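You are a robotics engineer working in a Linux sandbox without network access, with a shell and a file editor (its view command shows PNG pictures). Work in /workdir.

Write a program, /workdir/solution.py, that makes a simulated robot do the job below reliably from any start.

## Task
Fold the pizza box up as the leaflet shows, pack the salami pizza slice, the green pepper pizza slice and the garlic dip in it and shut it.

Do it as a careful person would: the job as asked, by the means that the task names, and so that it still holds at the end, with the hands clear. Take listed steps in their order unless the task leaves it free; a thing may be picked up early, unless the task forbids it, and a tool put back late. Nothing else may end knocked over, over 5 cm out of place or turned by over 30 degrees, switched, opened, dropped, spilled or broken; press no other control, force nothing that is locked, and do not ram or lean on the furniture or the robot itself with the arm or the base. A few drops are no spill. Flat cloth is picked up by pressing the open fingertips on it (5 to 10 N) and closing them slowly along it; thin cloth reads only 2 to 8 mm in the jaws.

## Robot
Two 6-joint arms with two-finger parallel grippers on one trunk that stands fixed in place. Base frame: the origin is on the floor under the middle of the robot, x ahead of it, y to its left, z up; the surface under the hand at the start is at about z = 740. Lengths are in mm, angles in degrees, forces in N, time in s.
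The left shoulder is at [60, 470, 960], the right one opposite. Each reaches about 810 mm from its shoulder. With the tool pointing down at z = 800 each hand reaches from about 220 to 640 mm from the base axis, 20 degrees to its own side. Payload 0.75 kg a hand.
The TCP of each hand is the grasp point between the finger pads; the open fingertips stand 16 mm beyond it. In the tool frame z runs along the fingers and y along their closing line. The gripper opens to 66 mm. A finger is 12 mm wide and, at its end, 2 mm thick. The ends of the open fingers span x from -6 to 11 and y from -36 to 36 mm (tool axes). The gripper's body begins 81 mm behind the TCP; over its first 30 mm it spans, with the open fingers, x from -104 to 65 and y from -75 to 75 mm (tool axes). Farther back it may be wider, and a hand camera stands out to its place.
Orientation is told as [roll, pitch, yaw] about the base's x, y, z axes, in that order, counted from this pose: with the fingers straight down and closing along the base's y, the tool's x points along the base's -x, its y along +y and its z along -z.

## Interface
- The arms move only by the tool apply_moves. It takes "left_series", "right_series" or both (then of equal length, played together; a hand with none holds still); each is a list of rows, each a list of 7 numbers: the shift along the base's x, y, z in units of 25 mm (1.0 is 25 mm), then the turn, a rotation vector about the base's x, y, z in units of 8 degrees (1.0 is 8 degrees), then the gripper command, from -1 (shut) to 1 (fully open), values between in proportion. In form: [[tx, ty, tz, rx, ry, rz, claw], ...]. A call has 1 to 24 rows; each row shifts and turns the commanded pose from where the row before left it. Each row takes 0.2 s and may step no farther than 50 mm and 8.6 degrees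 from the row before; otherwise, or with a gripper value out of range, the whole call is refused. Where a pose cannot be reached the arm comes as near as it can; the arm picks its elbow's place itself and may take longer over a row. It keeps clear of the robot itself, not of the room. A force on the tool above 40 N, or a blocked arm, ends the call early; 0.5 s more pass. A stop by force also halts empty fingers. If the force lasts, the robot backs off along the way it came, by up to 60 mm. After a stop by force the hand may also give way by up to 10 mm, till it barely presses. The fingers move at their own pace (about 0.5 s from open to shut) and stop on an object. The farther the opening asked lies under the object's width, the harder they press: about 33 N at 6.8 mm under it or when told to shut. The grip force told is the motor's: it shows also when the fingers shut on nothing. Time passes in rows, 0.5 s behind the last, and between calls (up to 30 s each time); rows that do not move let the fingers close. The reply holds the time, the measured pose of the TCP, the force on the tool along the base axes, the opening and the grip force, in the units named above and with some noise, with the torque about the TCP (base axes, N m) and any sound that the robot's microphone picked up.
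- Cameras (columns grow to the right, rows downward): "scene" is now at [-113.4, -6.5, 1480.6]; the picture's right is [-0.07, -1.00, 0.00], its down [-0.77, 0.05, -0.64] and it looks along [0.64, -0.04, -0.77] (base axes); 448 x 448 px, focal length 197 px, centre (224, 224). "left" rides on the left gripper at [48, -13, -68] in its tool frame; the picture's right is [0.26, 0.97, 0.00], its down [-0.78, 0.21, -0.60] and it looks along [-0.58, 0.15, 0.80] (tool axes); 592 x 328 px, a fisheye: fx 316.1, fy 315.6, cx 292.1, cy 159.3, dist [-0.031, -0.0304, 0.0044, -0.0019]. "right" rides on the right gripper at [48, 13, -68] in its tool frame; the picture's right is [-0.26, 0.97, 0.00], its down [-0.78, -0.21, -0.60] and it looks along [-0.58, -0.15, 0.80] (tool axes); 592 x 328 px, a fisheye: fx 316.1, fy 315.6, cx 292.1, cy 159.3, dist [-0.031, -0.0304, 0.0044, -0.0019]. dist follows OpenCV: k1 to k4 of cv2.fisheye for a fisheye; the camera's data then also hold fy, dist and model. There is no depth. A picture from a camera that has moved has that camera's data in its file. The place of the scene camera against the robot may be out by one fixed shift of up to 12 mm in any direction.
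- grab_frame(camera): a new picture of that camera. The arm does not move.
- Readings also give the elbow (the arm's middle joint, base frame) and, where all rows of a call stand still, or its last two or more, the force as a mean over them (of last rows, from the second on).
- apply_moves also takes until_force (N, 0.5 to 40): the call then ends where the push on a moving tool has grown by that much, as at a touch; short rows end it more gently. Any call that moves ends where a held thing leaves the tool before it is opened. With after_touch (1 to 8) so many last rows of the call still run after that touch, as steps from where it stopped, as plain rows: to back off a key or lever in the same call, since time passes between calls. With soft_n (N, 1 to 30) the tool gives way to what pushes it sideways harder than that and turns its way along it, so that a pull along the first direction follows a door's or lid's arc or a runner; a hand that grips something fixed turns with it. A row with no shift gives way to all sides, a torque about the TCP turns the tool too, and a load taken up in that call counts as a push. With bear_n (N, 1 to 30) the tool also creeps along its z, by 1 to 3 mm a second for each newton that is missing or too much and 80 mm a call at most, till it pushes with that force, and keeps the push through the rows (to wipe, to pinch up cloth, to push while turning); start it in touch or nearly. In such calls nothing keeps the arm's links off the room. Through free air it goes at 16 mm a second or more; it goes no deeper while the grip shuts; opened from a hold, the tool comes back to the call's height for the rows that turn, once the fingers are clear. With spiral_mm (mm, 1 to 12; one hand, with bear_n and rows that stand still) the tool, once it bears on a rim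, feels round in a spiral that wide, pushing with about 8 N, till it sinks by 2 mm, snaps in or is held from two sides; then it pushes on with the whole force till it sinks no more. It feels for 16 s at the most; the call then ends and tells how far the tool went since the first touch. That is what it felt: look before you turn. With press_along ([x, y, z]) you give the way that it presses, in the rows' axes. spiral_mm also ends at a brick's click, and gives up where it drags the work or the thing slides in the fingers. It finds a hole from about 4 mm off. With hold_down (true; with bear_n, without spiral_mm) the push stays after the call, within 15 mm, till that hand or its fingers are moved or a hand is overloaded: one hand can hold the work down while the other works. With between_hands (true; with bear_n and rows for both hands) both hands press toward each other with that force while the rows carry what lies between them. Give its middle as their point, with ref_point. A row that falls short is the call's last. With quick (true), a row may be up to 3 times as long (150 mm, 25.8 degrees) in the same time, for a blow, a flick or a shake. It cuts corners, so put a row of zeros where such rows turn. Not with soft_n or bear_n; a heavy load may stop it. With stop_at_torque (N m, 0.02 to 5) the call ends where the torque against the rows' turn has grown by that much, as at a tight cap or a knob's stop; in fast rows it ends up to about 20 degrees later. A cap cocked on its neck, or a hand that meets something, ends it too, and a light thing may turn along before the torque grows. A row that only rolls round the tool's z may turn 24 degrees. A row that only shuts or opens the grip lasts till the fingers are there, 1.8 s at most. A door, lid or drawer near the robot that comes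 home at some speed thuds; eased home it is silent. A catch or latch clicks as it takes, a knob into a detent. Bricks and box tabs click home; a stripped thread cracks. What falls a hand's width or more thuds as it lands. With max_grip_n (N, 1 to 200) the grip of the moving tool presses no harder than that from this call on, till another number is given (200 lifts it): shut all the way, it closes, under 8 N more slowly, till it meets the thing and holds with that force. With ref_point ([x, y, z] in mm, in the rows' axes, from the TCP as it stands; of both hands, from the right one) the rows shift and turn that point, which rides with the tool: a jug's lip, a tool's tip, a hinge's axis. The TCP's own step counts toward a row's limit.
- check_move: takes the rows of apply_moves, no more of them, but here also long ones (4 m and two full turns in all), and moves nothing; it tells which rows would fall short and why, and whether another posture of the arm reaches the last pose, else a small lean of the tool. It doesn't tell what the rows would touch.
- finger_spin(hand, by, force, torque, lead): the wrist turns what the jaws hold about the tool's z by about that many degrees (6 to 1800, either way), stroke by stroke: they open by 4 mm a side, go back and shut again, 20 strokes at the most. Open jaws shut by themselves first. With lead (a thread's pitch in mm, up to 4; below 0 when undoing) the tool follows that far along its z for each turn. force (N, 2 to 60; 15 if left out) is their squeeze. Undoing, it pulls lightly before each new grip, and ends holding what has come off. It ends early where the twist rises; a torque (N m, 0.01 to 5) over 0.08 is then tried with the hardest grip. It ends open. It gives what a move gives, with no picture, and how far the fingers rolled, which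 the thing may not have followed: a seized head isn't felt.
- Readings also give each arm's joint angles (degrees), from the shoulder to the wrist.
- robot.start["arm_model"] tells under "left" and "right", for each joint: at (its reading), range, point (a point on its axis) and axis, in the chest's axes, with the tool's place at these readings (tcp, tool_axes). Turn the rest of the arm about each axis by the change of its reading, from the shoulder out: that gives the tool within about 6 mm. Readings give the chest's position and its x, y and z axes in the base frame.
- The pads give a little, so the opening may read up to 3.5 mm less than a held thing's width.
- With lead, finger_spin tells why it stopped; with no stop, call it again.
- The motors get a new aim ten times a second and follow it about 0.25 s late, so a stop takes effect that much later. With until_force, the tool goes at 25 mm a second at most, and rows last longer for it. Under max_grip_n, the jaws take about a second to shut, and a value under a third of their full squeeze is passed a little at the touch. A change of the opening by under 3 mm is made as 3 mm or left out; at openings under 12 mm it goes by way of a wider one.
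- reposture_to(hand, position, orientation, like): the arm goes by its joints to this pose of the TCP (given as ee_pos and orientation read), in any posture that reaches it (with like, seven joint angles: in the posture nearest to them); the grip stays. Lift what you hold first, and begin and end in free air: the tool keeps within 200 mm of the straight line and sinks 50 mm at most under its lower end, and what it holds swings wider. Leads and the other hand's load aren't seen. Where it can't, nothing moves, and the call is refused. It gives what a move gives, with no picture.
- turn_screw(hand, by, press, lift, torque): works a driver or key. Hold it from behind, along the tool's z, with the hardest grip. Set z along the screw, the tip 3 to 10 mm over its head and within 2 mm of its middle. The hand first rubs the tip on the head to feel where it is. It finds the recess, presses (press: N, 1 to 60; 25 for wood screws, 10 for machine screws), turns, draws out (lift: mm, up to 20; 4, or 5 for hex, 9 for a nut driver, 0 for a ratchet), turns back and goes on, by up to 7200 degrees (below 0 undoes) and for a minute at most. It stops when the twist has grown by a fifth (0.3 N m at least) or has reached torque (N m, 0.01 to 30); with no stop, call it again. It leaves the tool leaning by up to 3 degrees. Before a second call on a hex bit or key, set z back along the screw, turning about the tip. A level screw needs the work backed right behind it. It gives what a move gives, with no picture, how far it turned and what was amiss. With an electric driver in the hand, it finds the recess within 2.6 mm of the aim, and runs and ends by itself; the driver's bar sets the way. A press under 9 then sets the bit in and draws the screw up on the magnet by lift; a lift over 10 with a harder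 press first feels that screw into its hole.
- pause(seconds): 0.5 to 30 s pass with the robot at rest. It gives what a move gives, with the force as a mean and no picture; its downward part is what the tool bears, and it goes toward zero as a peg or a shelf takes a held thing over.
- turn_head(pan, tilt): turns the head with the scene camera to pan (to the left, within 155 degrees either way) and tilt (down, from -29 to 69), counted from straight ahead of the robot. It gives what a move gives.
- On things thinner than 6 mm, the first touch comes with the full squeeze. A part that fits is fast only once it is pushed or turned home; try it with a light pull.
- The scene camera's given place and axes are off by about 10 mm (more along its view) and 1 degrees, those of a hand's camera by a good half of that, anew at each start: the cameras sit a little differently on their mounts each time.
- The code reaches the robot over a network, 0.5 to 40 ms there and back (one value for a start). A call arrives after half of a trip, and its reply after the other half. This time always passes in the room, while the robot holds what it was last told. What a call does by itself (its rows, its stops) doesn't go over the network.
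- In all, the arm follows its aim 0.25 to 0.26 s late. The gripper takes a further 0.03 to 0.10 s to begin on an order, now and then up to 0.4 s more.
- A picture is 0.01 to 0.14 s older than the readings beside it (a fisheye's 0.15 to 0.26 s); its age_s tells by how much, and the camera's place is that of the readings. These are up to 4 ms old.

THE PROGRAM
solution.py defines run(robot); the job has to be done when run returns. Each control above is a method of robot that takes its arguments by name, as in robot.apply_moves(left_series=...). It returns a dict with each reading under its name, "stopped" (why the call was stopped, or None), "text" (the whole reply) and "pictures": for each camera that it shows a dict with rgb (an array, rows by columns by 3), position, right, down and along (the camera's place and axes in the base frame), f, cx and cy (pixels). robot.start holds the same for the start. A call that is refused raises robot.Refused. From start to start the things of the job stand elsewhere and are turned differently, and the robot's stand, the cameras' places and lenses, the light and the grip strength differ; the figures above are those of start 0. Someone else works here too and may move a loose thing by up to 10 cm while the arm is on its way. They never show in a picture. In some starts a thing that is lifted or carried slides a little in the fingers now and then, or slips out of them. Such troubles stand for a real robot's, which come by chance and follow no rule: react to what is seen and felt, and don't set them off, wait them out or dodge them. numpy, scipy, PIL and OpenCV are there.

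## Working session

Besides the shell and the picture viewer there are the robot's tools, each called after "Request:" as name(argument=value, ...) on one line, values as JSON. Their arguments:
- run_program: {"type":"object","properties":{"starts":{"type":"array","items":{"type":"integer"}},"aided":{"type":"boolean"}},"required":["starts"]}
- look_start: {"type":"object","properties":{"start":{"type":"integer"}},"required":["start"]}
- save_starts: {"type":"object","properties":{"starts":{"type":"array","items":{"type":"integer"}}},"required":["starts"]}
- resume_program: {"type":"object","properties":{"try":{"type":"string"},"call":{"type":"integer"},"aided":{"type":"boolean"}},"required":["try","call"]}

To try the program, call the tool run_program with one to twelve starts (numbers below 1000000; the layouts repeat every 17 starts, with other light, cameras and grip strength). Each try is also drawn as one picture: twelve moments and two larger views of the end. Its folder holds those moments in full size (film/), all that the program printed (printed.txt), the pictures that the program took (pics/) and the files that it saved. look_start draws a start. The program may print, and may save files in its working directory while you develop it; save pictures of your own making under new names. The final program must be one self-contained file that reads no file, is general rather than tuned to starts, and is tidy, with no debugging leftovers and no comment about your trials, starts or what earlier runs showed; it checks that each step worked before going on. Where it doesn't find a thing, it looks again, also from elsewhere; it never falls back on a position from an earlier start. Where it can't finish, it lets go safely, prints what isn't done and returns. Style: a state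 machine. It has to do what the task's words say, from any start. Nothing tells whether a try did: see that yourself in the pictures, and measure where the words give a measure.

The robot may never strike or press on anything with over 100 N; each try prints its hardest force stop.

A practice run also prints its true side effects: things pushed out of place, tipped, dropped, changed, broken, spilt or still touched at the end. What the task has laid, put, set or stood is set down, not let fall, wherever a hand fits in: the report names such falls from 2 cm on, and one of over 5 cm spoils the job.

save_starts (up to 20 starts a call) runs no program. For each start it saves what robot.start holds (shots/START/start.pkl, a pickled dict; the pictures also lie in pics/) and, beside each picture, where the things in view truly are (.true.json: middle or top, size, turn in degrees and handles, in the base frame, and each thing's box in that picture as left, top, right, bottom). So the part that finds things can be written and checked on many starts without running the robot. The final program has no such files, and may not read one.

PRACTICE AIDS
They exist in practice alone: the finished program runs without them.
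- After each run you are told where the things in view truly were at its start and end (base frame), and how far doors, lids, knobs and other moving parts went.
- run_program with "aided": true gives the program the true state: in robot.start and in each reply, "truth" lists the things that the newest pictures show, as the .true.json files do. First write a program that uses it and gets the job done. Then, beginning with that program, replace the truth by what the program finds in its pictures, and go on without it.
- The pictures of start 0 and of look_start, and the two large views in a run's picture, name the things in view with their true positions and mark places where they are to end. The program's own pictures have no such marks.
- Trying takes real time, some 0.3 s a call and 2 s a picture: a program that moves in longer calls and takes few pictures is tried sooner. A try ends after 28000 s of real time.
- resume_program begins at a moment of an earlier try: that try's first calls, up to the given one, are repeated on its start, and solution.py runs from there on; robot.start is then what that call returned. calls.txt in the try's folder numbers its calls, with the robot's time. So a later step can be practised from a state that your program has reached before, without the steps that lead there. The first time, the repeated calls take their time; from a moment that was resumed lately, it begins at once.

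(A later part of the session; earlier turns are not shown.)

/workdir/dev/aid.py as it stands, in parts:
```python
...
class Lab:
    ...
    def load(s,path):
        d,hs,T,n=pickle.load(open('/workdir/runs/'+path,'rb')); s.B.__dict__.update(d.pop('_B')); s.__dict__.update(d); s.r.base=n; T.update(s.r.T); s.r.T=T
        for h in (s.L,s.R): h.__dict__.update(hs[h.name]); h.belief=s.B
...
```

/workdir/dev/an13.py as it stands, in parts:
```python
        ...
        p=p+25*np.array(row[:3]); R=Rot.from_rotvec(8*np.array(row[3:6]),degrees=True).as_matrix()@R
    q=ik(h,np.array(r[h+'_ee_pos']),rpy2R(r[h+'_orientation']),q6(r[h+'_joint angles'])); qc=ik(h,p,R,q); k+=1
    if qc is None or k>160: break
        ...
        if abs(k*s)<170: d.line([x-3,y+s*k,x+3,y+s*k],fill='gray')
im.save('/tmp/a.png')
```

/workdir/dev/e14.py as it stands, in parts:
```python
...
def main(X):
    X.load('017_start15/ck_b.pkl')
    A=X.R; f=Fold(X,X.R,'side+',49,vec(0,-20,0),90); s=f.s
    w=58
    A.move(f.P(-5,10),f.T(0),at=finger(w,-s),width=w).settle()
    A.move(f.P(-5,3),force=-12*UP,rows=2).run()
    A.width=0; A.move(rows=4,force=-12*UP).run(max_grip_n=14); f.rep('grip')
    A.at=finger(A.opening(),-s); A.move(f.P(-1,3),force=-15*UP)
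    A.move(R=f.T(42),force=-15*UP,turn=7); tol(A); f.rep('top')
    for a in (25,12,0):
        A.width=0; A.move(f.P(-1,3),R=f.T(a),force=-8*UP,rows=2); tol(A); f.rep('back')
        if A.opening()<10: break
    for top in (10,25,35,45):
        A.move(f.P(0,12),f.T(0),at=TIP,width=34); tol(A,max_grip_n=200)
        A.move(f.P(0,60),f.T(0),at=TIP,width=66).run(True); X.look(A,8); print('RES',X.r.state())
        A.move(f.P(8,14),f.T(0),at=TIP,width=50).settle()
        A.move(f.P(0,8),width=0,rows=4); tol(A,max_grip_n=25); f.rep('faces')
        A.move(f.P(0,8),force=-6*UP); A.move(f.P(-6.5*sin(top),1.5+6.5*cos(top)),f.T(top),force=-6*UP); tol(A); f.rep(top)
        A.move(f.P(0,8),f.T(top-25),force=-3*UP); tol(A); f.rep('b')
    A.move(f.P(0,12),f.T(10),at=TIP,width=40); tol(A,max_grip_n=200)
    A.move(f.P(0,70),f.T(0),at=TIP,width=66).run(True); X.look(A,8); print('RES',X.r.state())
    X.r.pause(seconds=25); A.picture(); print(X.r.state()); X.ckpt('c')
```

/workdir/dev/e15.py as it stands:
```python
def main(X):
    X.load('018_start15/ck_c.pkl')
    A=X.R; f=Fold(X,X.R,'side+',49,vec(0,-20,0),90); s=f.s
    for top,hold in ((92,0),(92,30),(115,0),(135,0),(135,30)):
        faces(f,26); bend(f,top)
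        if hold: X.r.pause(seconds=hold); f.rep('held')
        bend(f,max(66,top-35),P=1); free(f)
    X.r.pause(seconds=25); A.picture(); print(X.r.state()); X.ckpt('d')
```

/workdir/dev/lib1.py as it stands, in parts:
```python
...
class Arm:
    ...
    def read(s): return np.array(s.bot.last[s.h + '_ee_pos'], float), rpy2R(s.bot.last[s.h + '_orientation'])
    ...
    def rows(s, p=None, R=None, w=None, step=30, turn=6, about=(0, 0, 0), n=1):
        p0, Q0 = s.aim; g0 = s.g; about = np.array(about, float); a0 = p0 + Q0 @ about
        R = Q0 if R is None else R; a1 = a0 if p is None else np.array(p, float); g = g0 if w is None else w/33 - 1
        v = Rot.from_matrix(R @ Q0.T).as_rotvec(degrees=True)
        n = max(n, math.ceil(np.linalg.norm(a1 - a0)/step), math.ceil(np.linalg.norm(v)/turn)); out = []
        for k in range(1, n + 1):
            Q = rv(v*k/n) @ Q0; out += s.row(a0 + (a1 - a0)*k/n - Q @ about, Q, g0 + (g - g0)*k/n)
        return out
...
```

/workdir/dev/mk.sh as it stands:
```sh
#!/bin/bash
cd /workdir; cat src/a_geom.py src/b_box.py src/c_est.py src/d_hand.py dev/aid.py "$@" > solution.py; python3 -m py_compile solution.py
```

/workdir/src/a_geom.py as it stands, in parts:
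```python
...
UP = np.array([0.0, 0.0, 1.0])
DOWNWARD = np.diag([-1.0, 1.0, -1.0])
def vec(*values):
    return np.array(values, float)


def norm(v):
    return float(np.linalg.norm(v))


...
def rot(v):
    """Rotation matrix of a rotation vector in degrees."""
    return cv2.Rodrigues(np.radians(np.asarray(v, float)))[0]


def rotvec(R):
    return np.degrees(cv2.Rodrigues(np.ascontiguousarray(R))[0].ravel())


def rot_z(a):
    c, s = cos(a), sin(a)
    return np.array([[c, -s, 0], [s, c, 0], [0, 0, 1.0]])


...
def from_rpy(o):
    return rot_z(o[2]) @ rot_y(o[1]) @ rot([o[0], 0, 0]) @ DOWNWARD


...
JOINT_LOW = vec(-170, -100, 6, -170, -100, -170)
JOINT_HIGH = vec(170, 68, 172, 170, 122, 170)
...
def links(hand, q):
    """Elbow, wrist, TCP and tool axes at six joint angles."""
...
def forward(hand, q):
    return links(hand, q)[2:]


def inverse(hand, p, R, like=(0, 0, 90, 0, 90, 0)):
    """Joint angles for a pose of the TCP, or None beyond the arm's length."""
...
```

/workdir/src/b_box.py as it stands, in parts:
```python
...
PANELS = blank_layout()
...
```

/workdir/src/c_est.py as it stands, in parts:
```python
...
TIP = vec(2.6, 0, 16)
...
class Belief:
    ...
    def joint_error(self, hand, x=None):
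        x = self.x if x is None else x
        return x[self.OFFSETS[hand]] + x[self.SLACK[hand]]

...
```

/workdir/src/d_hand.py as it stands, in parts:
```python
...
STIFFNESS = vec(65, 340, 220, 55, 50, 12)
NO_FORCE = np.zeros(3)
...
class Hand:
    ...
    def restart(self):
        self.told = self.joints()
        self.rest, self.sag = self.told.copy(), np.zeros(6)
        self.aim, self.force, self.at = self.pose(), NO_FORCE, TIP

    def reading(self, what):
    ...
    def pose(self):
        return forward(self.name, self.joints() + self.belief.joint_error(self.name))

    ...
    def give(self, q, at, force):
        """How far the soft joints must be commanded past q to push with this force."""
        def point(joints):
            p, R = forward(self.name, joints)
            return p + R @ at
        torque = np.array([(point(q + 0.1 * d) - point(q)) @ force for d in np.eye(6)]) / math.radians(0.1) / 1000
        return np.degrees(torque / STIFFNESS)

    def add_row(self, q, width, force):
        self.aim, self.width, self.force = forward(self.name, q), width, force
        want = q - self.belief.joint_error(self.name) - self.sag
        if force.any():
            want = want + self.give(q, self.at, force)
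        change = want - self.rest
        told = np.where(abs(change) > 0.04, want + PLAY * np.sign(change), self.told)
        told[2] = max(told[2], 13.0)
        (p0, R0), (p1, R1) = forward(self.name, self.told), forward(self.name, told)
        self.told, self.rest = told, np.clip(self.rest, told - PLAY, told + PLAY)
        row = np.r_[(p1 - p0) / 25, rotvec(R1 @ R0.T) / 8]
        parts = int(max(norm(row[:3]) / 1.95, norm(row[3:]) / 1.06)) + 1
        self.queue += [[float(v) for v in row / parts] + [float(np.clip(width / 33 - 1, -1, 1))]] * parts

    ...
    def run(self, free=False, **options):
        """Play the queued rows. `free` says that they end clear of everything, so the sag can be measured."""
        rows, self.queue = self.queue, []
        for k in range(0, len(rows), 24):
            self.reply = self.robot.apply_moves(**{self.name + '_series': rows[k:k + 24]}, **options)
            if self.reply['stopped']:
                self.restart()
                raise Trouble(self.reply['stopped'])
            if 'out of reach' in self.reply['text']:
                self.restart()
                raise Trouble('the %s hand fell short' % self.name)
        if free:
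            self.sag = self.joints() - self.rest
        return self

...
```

View /workdir/start0/pics/000_scene.png

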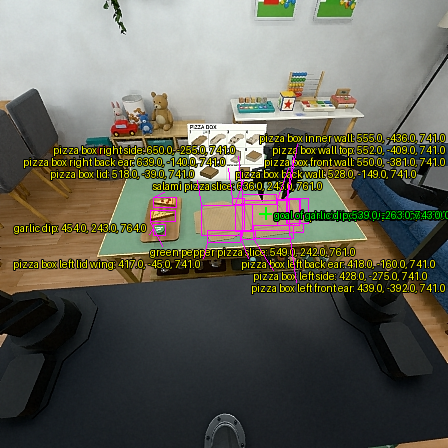

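```bash
cd /workdir; ls runs/019_start15 runs/019_start15/film pics start0/pics; python3 - <<'E'
import json
d=json.load(open('shots/15/pics/000_scene.true.json'))
for t in (d['things'] if isinstance(d,dict) else d): print(t)
E
```

```text
pics:

runs/019_start15:
calls.txt
ck_d.pkl
film
film.png
log.pkl
pics
printed.txt
solution.py

runs/019_start15/film:
00_66s.png
01_78s.png
02_83s.png
03_94s.png
04_105s.png
05_119s.png
06_147s.png
07_166s.png
08_210s.png
09_233s.png
10_272s.png
11_304s.png

start0/pics:
000_left.json
000_left.png
000_right.json
000_right.png
000_scene.json
000_scene.png
{'name': 'pizza box', 'centre': [409.0, -217.0, 741.0], 'size': [173.0, 183.0, 3.0], 'yaw': -8.0, 'tilt': 0, 'foot_top_z': [740.0, 743.0], 'box': [238, 240, 282, 274]}
{'name': 'salami pizza slice', 'centre': [542.0, 241.0, 761.0], 'size': [115.0, 56.0, 18.0], 'yaw': -90.0, 'tilt': 0, 'foot_top_z': [752.0, 770.0], 'box': [146, 231, 171, 242]}
{'name': 'pizza box inside', 'top': [409.0, -216.0, 743.0], 'size': [146.0, 146.0], 'yaw': -8.0}
{'name': 'green pepper pizza slice', 'centre': [455.0, 239.0, 761.0], 'size': [115.0, 56.0, 18.0], 'yaw': 90.0, 'tilt': 0, 'foot_top_z': [752.0, 770.0], 'box': [142, 246, 169, 258]}
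{'name': 'garlic dip', 'centre': [360.0, 240.0, 764.0], 'size': [51.0, 51.0, 24.0], 'yaw': -90.0, 'tilt': 0, 'foot_top_z': [752.0, 776.0], 'box': [145, 263, 158, 276]}
{'name': 'pizza serving board', 'centre': [450.0, 240.0, 746.0], 'size': [170.0, 280.0, 12.0], 'yaw': -90.0, 'tilt': 0, 'foot_top_z': [740.0, 752.0], 'box': [130, 230, 178, 285]}
{'name': 'pizza box left back ear', 'centre': [316.0, -86.0, 741.0], 'handles': [[329.0, -67.0, 741.0]], 'moves': 'turns', 'axis': [0.99, -0.15, 0.0], 'pivot': [311.0, -113.0, 741.0], 'now': 0.0, 'shut_open': [90.0, 0.0], 'box': [225, 271, 239, 282]}
{'name': 'pizza box lid flap', 'centre': [458.0, 113.0, 741.0], 'handles': [[460.0, 126.0, 741.0]], 'moves': 'turns', 'axis': [0.99, -0.15, 0.0], 'pivot': [455.0, 93.0, 741.0], 'now': 0.0, 'shut_open': [90.0, 0.0], 'box': [177, 239, 192, 266]}
{'name': 'pizza box left lid wing', 'centre': [343.0, 26.0, 741.0], 'handles': [[331.0, 39.0, 741.0]], 'moves': 'turns', 'axis': [0.15, 0.99, 0.0], 'pivot': [361.0, 20.0, 741.0], 'now': 0.0, 'shut_open': [90.0, 0.0], 'box': [187, 267, 225, 278]}
{'name': 'pizza box left side', 'centre': [299.0, -201.0, 741.0], 'moves': 'turns', 'axis': [0.15, 0.99, 0.0], 'pivot': [323.0, -204.0, 741.0], 'now': 0.0, 'shut_open': [90.0, 0.0], 'box': [238, 271, 283, 285]}
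{'name': 'pizza box back wall', 'centre': [426.0, -102.0, 741.0], 'moves': 'turns', 'axis': [0.99, -0.15, 0.0], 'pivot': [422.0, -127.0, 741.0], 'now': -0.0, 'shut_open': [90.0, 0.0], 'box': [226, 239, 239, 271]}
{'name': 'pizza box lid', 'centre': [442.0, 8.0, 741.0], 'moves': 'turns', 'axis': [0.99, -0.15, 0.0], 'pivot': [430.0, -78.0, 741.0], 'now': 0.0, 'shut_open': [90.0, 0.0], 'box': [186, 238, 228, 270]}
{'name': 'pizza box right lid wing', 'centre': [543.0, -4.0, 741.0], 'handles': [[558.0, 5.0, 741.0]], 'moves': 'turns', 'axis': [-0.15, -0.99, 0.0], 'pivot': [523.0, -4.0, 741.0], 'now': 0.0, 'shut_open': [90.0, 0.0], 'box': [194, 232, 227, 240]}
{'name': 'pizza box left front ear', 'centre': [282.0, -317.0, 741.0], 'handles': [[288.0, -341.0, 741.0]], 'moves': 'turns', 'axis': [-0.99, 0.15, 0.0], 'pivot': [285.0, -288.0, 741.0], 'now': -0.0, 'shut_open': [90.0, 0.0], 'box': [282, 274, 298, 285]}
{'name': 'pizza box right back ear', 'centre': [536.0, -119.0, 741.0], 'handles': [[535.0, -98.0, 741.0]], 'moves': 'turns', 'axis': [0.99, -0.15, 0.0], 'pivot': [532.0, -146.0, 741.0], 'now': 0.0, 'shut_open': [90.0, 0.0], 'box': [228, 232, 239, 239]}
{'name': 'pizza box front wall', 'centre': [392.0, -332.0, 741.0], 'moves': 'turns', 'axis': [-0.99, 0.15, 0.0], 'pivot': [395.0, -308.0, 741.0], 'now': -0.0, 'shut_open': [90.0, 0.0], 'box': [277, 241, 295, 275]}
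```

```bash
cd /workdir; ls -t dev | head -8; cat dev/an14.py dev/dump.py; cat dev/e17.py; python3 -c "import mujoco" 2>&1 | tail -1
```

```text
dump.py
sweep.py
e17.py
e16.py
e15.py
fold.py
e14.py
e13.py
for f in 'a_geom'.split(): exec(open('/workdir/src/'+f+'.py').read())
import pickle
np.set_printoptions(precision=2,suppress=True,linewidth=200)
L=pickle.load(open('/workdir/runs/010_start14/log.pkl','rb')); h='right'
for i,(n,kw,r) in enumerate(L):
    if n=='note' and kw[0]=='F':
        r=L[i-1][2]; q=inverse(h,np.array(r[h+'_ee_pos']),from_rpy(r[h+'_orientation']))
        print(kw[1],r[h+'_wrist_force'],r[h+'_ee_pos'],'lag',q-kw[3]-kw[4])
import pickle,sys
exec(open('/workdir/dev/base0.py').read()); exec(open('/workdir/dev/kin.py').read())
np.set_printoptions(precision=1,suppress=True,linewidth=220)
log=pickle.load(open(sys.argv[1],'rb')); a,b=int(sys.argv[2]),int(sys.argv[3])
def short(k): k=k.replace('pizza box ',''); return ''.join(w[0] for w in k.split()) if ' ' in k else k
for i,(n,kw,r) in enumerate(log):
    if not a<=i<b: continue
    if n=='note': continue
    hs=[h for h in ('left','right') if h+'_series' in kw or n=='start']
    t=r.get('truth'); t=(t['things'] if isinstance(t,dict) else t) or []
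    bx=[x for x in t if x['name']=='pizza box']
    s=' '.join('%s=%.0f'%(short(x['name']),x['now']) for x in t if abs(x.get('now',0))>1)
    if n=='grab_frame': print(i,'pic',kw['camera'],s); continue
    print(i,' '.join('%s%d %s %s F%s o%.0f'%(h[0],len(kw.get(h+'_series',[])),np.array(r[h+'_ee_pos']),np.array(r[h+'_orientation']).round().astype(int),np.array(r[h+'_wrist_force']).round().astype(int),r[h+'_opening']) for h in hs),(bx[0]['centre'],bx[0]['yaw'],bx[0].get('tilt')) if bx else '',s,r.get('stopped') or '')
def main(X):
    X.load('016_start15/ck_a.pkl')
    A=X.R
    f=Fold(X,A,'side+',49,vec(0,-20,0),90); s=f.s; L=49
    for G,P,N in ((15,24,0),(10,34,0),(22,34,0),(22,34,10),(33,34,10)):
        A.swing(f.P(-15,75),f.T(0),at=TIP,width=66).run(True,max_grip_n=200); X.look(A,8); w=66
        A.move(f.P(-L-5,7),f.T(-5),at=finger(w,s)).settle(); A.move(f.P(-L-4,0),force=-2*UP,rows=2); A.move(f.P(-L+1,0),force=-2*UP,rows=2)
        A.move(R=f.T(-4),force=-P*UP,rows=2).run(); F=-P*UP-N*X.D(*f.o)
        for a,wk in((-3,63),(-2.5,59.8),(-2,56.6)):
            A.move(f.P(-L+1,max(0,3-63*sin(-a))),f.T(a),at=finger(max(wk,60),s),width=wk,force=F)
        A.run(max_grip_n=G); print('\nGPN',G,P,N,end=' '); f.rep('pinch')
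        A.at=finger(A.opening(),-s); p=A.goal(); p[2]=f.P(0,3)[2]; A.width=44
        for a in (0,3,6,9,12,15,18,22,27):
            A.move(p,f.T(a),force=F); ok=tol(A)
            print('%d:%.1f/%.1f/%.0f/%.0f'%(a,f.th(),A.opening(),A.reading('finger_force'),A.reading('wrist_force')[2]),end=' ')
            if not ok or (a>0 and f.th()<a-2): break
        A.move(p+3*UP,f.T(0),at=finger(60,-s),width=66,rows=3); tol(A,max_grip_n=200); A.move(f.P(-15,30),f.T(0),at=TIP).run(); print('res',f.th())
        if f.th()>8: break
```

View /workdir/runs/019_start15/film.png

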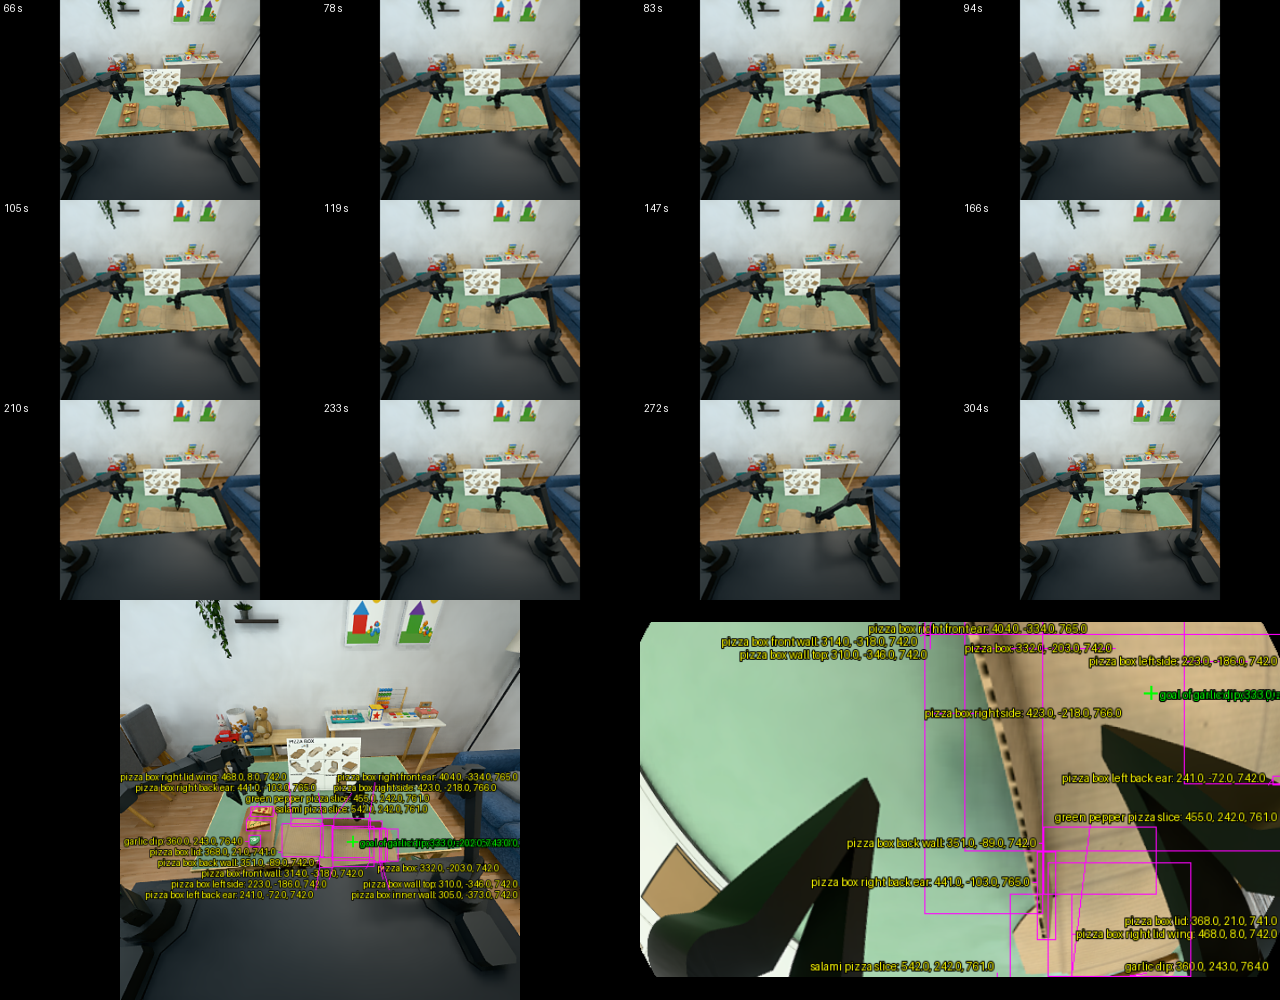

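```bash
cd /workdir; cat > dev/an15.py <<'E'
exec(open('/workdir/src/a_geom.py').read())
import pickle
np.set_printoptions(precision=2,suppress=True,linewidth=200)
h='right'; rows=[]
def joints(r):
    rough=np.array(r[h+'_joint angles'],float)[[0,1,3,4,5,6]]
    return inverse(h,np.array(r[h+'_ee_pos'],float),from_rpy(r[h+'_orientation']),rough)
for run,ck in (('017','016_start15/ck_a'),('018','017_start15/ck_b'),('019','018_start15/ck_c'),('020','016_start15/ck_a'),('021','016_start15/ck_a'),('022','016_start15/ck_a')):
    L=pickle.load(open('/workdir/runs/%s_start15/log.pkl'%run,'rb'))
    told=pickle.load(open('/workdir/runs/'+ck+'.pkl','rb'))[1][h]['told']; p,R=forward(h,told)
    for n,kw,r in L:
        if n!='apply_moves' or h+'_series' not in kw: continue
        for row in kw[h+'_series']: p=p+25*np.array(row[:3]); R=rot(8*np.array(row[3:6]))@R
        q=joints(r)
        if r['stopped']: break
        told=inverse(h,p,R,q)
        if told is None or q is None: continue
        p0,R0=forward(h,q); tau=[]
        for d in np.eye(6):
            p1,R1=forward(h,q+0.1*d); tau.append(((p1-p0)/1000@r[h+'_wrist_force']+np.radians(rotvec(R1@R0.T))@r[h+'_moment'])/math.radians(.1))
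        rows.append(np.r_[told-q,tau,q,r[h+'_wrist_force']])
A=np.array(rows); print(len(A))
import matplotlib; matplotlib.use('Agg'); import matplotlib.pyplot as plt
f,ax=plt.subplots(2,3,figsize=(13,7))
for j in range(6):
    c=np.polyfit(-A[:,6+j],A[:,j],1); print(j,'k',180/np.pi/c[0],'off',c[1],'res',np.std(np.polyval(c,-A[:,6+j])-A[:,j]))
    ax.flat[j].scatter(-A[:,6+j],A[:,j],c=A[:,20],s=8)
plt.tight_layout(); plt.savefig('/tmp/a.png',dpi=80)
E
python3 dev/an15.py
```

```text
338Traceback (most recent call last):
  File "/workdir/dev/an15.py", line 23, in <module>
    import matplotlib; matplotlib.use('Agg'); import matplotlib.pyplot as plt
    ^^^^^^^^^^^^^^^^^
ModuleNotFoundError: No module named 'matplotlib'
```

```bash
cd /workdir; python3 - <<'E'
s=open('dev/an15.py').read()
s=s[:s.index('import matplotlib')]+'''
im=np.full((600,1200,3),255,np.uint8)
for j in range(6):
    x,y=-A[:,6+j],A[:,j]; c=np.polyfit(x,y,1); print(j,'k %.0f off %.2f res %.2f'%(180/np.pi/c[0],c[1],np.std(np.polyval(c,x)-y)),'x',x.min().round(1),x.max().round(1),'y',y.min().round(1),y.max().round(1))
    for a,b,F in zip(x,y,A[:,20]): cv2.circle(im,(int(j%3*400+20+360*(a-x.min())/np.ptp(x)),int(j//3*300+280-260*(b-y.min())/np.ptp(y))),2,(0,0,int(np.clip(F*10,0,255))),-1)
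cv2.imwrite('/tmp/a.png',im)
'''
open('dev/an15.py','w').write(s)
E
python3 dev/an15.py
```

```text
338
0 k 61 off -0.06 res 16.24 x -1.1 5.5 y -182.7 31.5
1 k -382 off 6.28 res 20.61 x -2.0 17.0 y -2.2 123.6
2 k 192 off -0.81 res 7.53 x -2.7 13.6 y -75.2 9.0
3 k -187 off -2.10 res 9.92 x -0.9 1.9 y -72.8 80.2
4 k -154 off -5.84 res 15.37 x -5.3 4.7 y -120.5 1.6
5 k -6 off 5.78 res 20.94 x -0.3 0.4 y -23.2 200.9
```

View /tmp/a.png

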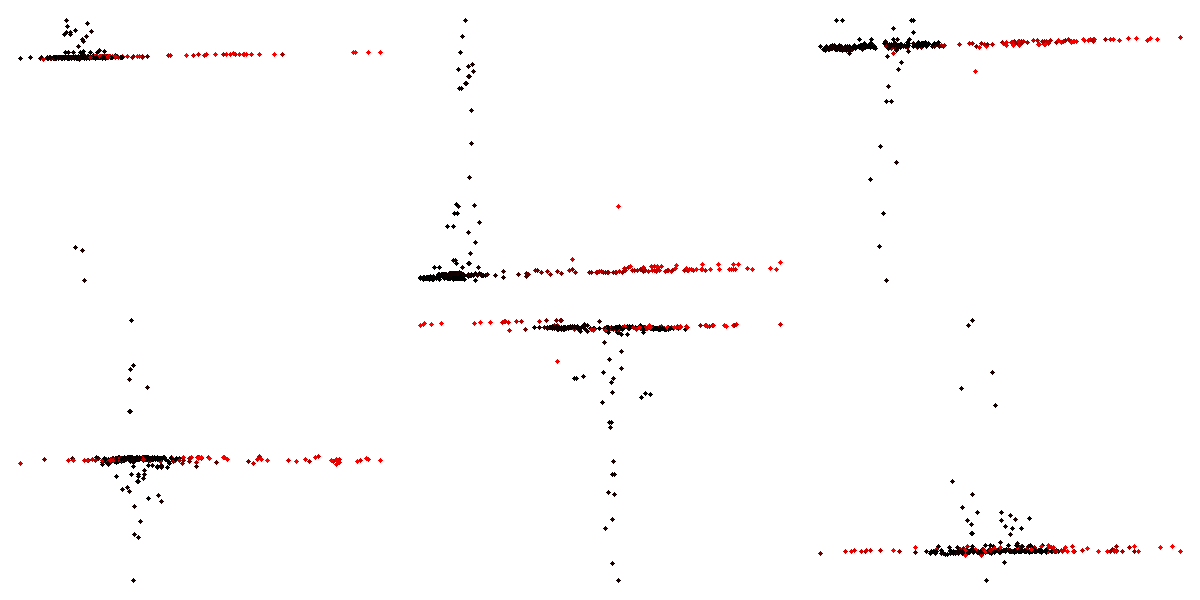

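```bash
cd /workdir; sed -i "s/if r\['stopped'\]: break/if r['stopped'] or 'out of reach' in r['text']: break/; s/^A=np.array(rows); /A=np.array(rows); A=A[abs(A[:,:6]).max(1)<8]; /" dev/an15.py; python3 dev/an15.py
```

```text
300
0 k 69 off 0.56 res 0.29 x -1.1 5.5 y -0.3 5.1
1 k 204 off -0.31 res 0.84 x -2.0 17.0 y -2.2 6.0
2 k 281 off 0.41 res 0.41 x -2.7 13.6 y -0.7 3.2
3 k -160 off -1.70 res 0.99 x -0.7 1.9 y -6.8 -0.3
4 k -380 off -1.98 res 0.83 x -5.3 4.7 y -3.6 1.6
5 k 13 off 1.81 res 1.40 x -0.3 0.4 y -0.8 7.0
```

View /tmp/a.png

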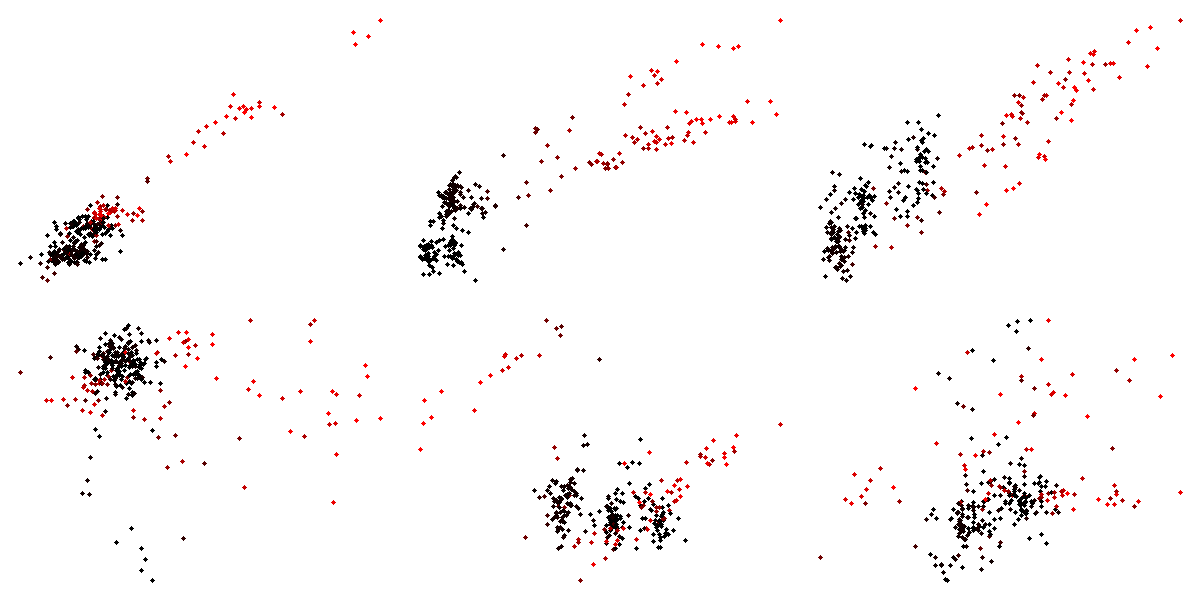

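```bash
cd /workdir; cat > dev/an16.py <<'E'
exec(open('/workdir/src/a_geom.py').read())
import pickle,sys
np.set_printoptions(precision=2,suppress=True,linewidth=200)
h='right'; S=[]
PLAY = vec(0.27, 0.55, 0.36, 0.2, 0.25, 0.25)
def joints(r):
    rough=np.array(r[h+'_joint angles'],float)[[0,1,3,4,5,6]]
    return inverse(h,np.array(r[h+'_ee_pos'],float),from_rpy(r[h+'_orientation']),rough)
for run,ck in (('016',None),('017','016_start15/ck_a'),('018','017_start15/ck_b'),('019','018_start15/ck_c'),('020','016_start15/ck_a'),('021','016_start15/ck_a'),('022','016_start15/ck_a')):
    L=pickle.load(open('/workdir/runs/%s_start15/log.pkl'%run,'rb'))
    told=pickle.load(open('/workdir/runs/'+ck+'.pkl','rb'))[1][h]['told'] if ck else joints(L[0][2]); p,R=forward(h,told); rest=told.copy(); n0=len(S)
    if not ck: print('start',L[0][2][h+'_ee_pos'],L[0][2][h+'_orientation'])
    for n,kw,r in L:
        if n!='apply_moves' or h+'_series' not in kw: continue
        if r['stopped'] or 'out of reach' in r['text']: break
        for row in kw[h+'_series']:
            p=p+25*np.array(row[:3]); R=rot(8*np.array(row[3:6]))@R; t=inverse(h,p,R,told)
            if t is not None: told=t; rest=np.clip(rest,told-PLAY,told+PLAY)
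        q=joints(r)
        if q is None: continue
        p0,R0=forward(h,q); tau=np.array([(forward(h,q+0.1*d)[0]+16*forward(h,q+0.1*d)[1][:,2]-p0-16*R0[:,2])/1000@r[h+'_wrist_force']/math.radians(.1) for d in np.eye(6)])
        S.append((p,R,q,(told-rest)/PLAY,tau,np.array(r[h+'_wrist_force']),int(run),told))
    print(run,len(S)-n0)
S=[s for s in S if abs(s[7]-s[2]).max()<8]
free=[s for s in S if norm(s[5])<7 and s[5][2]<1.5]; print(len(S),len(free))
def grav(q):
    e,w,p,R=links(h,q); out=[]
    for d in np.eye(6):
        e1,w1,p1,R1=links(h,q+.1*d); out.append([(e1[2]-e[2]),(w1[2]-w[2]),(p1[2]-p[2])])
    return np.array(out)/1000/math.radians(.1)
G=[grav(s[2]) for s in free]
def res(x):
    o=[]
    for s,g in zip(free,G):
        t=inverse(h,s[0]+x[:3],s[1]@rot(x[3:6]),s[2])
        if t is None: o.append(np.zeros(6)); continue
        o.append(t-s[2]-x[6:12]*s[3]-np.degrees(g@x[12:15]/vec(65,300,230,50,50,12)))
    return np.r_[np.array(o).ravel(),x[12:15]*0.01]
f=least_squares(res,np.zeros(15),loss='soft_l1',f_scale=.3); x=f.x; print('dp',x[:3],'E',x[3:6],'play',x[6:12],'g',x[12:15]); print('rms',res(x)[:-3].reshape(-1,6).std(0),'mean',res(x)[:-3].reshape(-1,6).mean(0))
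A=[]
for s in S:
    t=inverse(h,s[0]+x[:3],s[1]@rot(x[3:6]),s[2])
    if t is not None: A.append(np.r_[t-s[2]-np.degrees(grav(s[2])@x[12:15]/vec(65,300,230,50,50,12)),s[4],s[2],s[5]])
A=np.array(A)
im=np.full((600,1200,3),255,np.uint8)
for j in range(6):
    x,y=-A[:,6+j],A[:,j]; c=np.polyfit(x,y,1); print(j,'k %.0f off %.2f res %.2f'%(180/np.pi/c[0],c[1],np.std(np.polyval(c,x)-y)),'x',x.min().round(1),x.max().round(1),'y',y.min().round(1),y.max().round(1))
    for a,b,F in zip(x,y,A[:,20]): cv2.circle(im,(int(j%3*400+20+360*(a-x.min())/np.ptp(x)),int(j//3*300+280-260*(b-y.min())/np.ptp(y))),2,(0,0,int(np.clip(F*10,0,255))),-1)
cv2.imwrite('/tmp/a.png',im)
E
python3 dev/an16.py
```

```text
start [280.8, -63.9, 1030.4] [-1.2, 0.7, 0.4]
016 54
017 48
018 46
019 53
020 50
021 57
022 46
354 108
dp [ 0.02  0.49 11.17] E [-1.22 -0.74 -0.07] play [0.25 0.75 0.44 0.06 0.16 0.26] g [13.14  4.64  2.57]
rms [0.12 0.21 0.28 0.24 0.23 0.25] mean [ 0.01  0.01  0.    0.02  0.   -0.01]
0 k 74 off 0.06 res 0.28 x -1.3 5.6 y -0.7 4.4
1 k 262 off 0.09 res 0.66 x -2.0 17.9 y -1.2 4.6
2 k 224 off -0.06 res 0.31 x -2.9 13.4 y -1.5 3.2
3 k 187 off 0.03 res 0.36 x -0.6 2.1 y -0.8 1.7
4 k 375 off -0.03 res 0.52 x -5.9 4.5 y -2.8 1.6
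5 k -0 off 0.08 res 0.43 x -0.0 0.0 y -1.2 2.0
```

View /tmp/a.png

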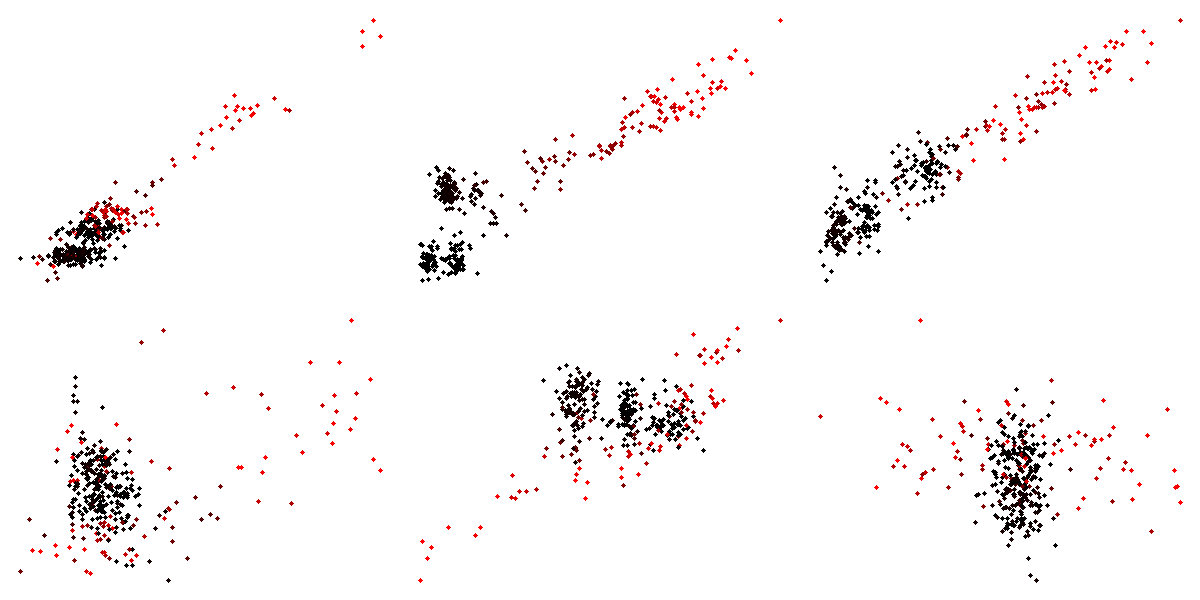

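```bash
cd /workdir; python3 - <<'E'
s=open('src/d_hand.py').read()
s=s.replace("PLAY = vec(0.27, 0.55, 0.36, 0.2, 0.25, 0.25)\nSTIFFNESS = vec(65, 340, 220, 55, 50, 12)","PLAY = vec(0.26, 0.65, 0.4, 0.15, 0.2, 0.25)\nSTIFFNESS = vec(72, 290, 225, 115, 125, 30)\nUNBORNE = vec(13.1, 4.6, 2.6)")
s=s.replace('''        self.told = self.joints()
        self.rest, self.sag = self.told.copy(), np.zeros(6)
        self.aim, self.force, self.at = self.pose(), NO_FORCE, TIP
''','''        q = self.joints()
        self.told = q + self.give(q, TIP, NO_FORCE)
        self.rest = self.told.copy()
        self.aim, self.force, self.at = self.pose(), NO_FORCE, TIP
''')
s=s.replace('''        """How far the soft joints must be commanded past q to push with this force."""
        def point(joints):
            p, R = forward(self.name, joints)
            return p + R @ at
        torque = np.array([(point(q + 0.1 * d) - point(q)) @ force for d in np.eye(6)]) / math.radians(0.1) / 1000
        return np.degrees(torque / STIFFNESS)
''','''        """How far the soft joints must be commanded past q to bear the arm and to push with this force."""
        def work(joints):
            elbow, wrist, p, R = links(self.name, joints)
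            return ((p + R @ at) @ force + UNBORNE @ vec(elbow[2], wrist[2], p[2])) / 1000
        torque = (np.array([work(q + 0.1 * d) for d in np.eye(6)]) - work(q)) / math.radians(0.1)
        return np.degrees(torque / STIFFNESS)
''')
s=s.replace('''        want = q - self.belief.joint_error(self.name) - self.sag
        if force.any():
            want = want + self.give(q, self.at, force)
''','''        want = q - self.belief.joint_error(self.name) + self.give(q, self.at, force)
''')
s=s.replace('''            self.sag = self.joints() - self.rest
''','''            q = self.joints()
            drift = q + self.give(q, TIP, NO_FORCE) - self.rest
            self.told, self.rest = self.told + drift, self.rest + drift
''').replace("so the sag can be measured","so the drift can be measured")
open('src/d_hand.py','w').write(s)
E
cat > dev/reach.py <<'E'
for f in 'a_geom b_box c_est d_hand'.split(): exec(open('/workdir/src/'+f+'.py').read())
np.set_printoptions(precision=0,suppress=True,linewidth=200)
def test(hand,p,R):
    q=inverse(hand,p-R@TIP,R)
    if q is None or q[2]<22: return 'r'
    if (q<JOINT_LOW+4).any() or (q>JOINT_HIGH-4).any(): return 'j'
    if abs(q[4])<20: return 's'
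    if (p-R@TIP)[0]<255: return 'b'
    return '.'
def poses(name,mid,yaw,tilts):
    _,pt,out,_=PANELS[name]; o=vec(*out,0); ax=vec(out[1],-out[0],0); c=vec(*pt,0)+mid
    return [(c+o*x+UP*z,rot(ax*t)@rot_z(yaw)@DOWNWARD) for x,z,t in tilts]
T=[(22,3,-3),(10,25,45),(25,15,-26),(-18,21,42)]
def show(title,hand,byaw,P):
    print(title)
    for x in range(520,299,-40):
        print(x,' '.join(''.join(test(hand,vec(x,y,740)+rot_z(byaw)@p,rot_z(byaw)@R) for p,R in P) for y in range(0,-481,-60)))
if __name__=='__main__':
    print('y',list(range(0,-481,-60)))
    show('side+','right',0,poses('side+',vec(0,0,0),90,T))
    show('side-','right',0,poses('side-',vec(0,0,0),90,T))
    show('inner','right',0,poses('top',vec(0,0,0),0,T))
    show('wing+ (near) turned','right',180,poses('wing+',vec(0,240,0),-90,T))
    show('wing- (far) turned','right',180,poses('wing-',vec(0,240,0),-90,T))
    show('flap turned','right',180,poses('flap',vec(0,0,0),180,T))
E
python3 dev/reach.py
```

```text
y [0, -60, -120, -180, -240, -300, -360, -420, -480]
side+
520 rrrr rjr. r.r. r.r. r.r. rsrs jsrs .srs .srs
480 rjrj r.r. r.r. r.r. j.r. .srs .srs .srs .srs
440 rjr. r.r. r.r. ..r. ..r. ..r. ..j. ..js ..js
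400 r.r. r.r. ..r. ..r. ..j. .... .... .... ....
360 r.r. j.r. ..r. ..j. .... .... .... .... ....
320 r.r. ..r. ..j. .... .... .... .... .... ....
side-
520 .r.r .r.r .r.r .j.r ...j ..s. ..s. ..s. ..s.
480 .r.r .r.r .j.r ...j .... ..s. ..s. ..s. ..s.
440 .r.r .j.r ...j .... .... ..s. ..s. ..s. ..s.
400 .r.r .j.j .... .... .... .... s.s. s.s. s...
360 bjbr b.b. b.b. b.b. b.b. b.b. s.b. s.j. s.j.
320 bbbj bbb. bbb. bbb. bbb. sbb. sbb. sbj. sbr.
inner
520 .r.r .r.r .j.j .... .... .... .... .... ....
480 .r.r .j.r .... .... .... .... .... .... ....
440 .r.r ...j .... .... .... .... .... .... ....
400 .j.j .... .... .... .... .... .... .... ....
360 ...j .... .... .... .... .... .... .... ....
320 .... .... .... .... .... .... .... .... ....
wing+ (near) turned
520 ...j ..s. ..s. ..s. ..s. ..s. ..s. ..j. .jjj
480 .... ..s. ..s. ..s. ..s. ..s. ..s. ..s. ..j.
440 .... ..s. ..s. ..s. ..s. ..s. ..s. ..s. ....
400 .... ..s. ..s. s.s. s.s. s.s. ..s. .... ....
360 ..b. ..b. s.b. s.j. s.j. s.j. s.b. ..b. ..b.
320 bbb. sbb. sbb. sbj. sbr. sbj. sbb. sbb. bbb.
wing- (far) turned
520 r.r. jsrs jsrs .srs .srs .srs jsrs rsrs rjrj
480 ..r. .srs .srs .srs .srs .srs .srs .srs j.r.
440 ..r. ..r. ..j. ..j. .... ..j. ..j. ..r. ..r.
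400 ..j. .... .... .... .... .... .... .... ..j.
360 .... .... .... .... .... .... .... .... ....
320 .... .... .... .... .... .... .... .... ....
flap turned
520 .... .... .... .... .... .... .... ..j. ..r.
480 .... .... .... .... .... .... .... .... ..r.
440 .... .... .... .... .... .... .... .... ..j.
400 .... .... .... .... .... .... .... .... ....
360 .... .... .... .... .... .... .... .... ....
320 .... .... .... .... .... .... .... .... ....
```

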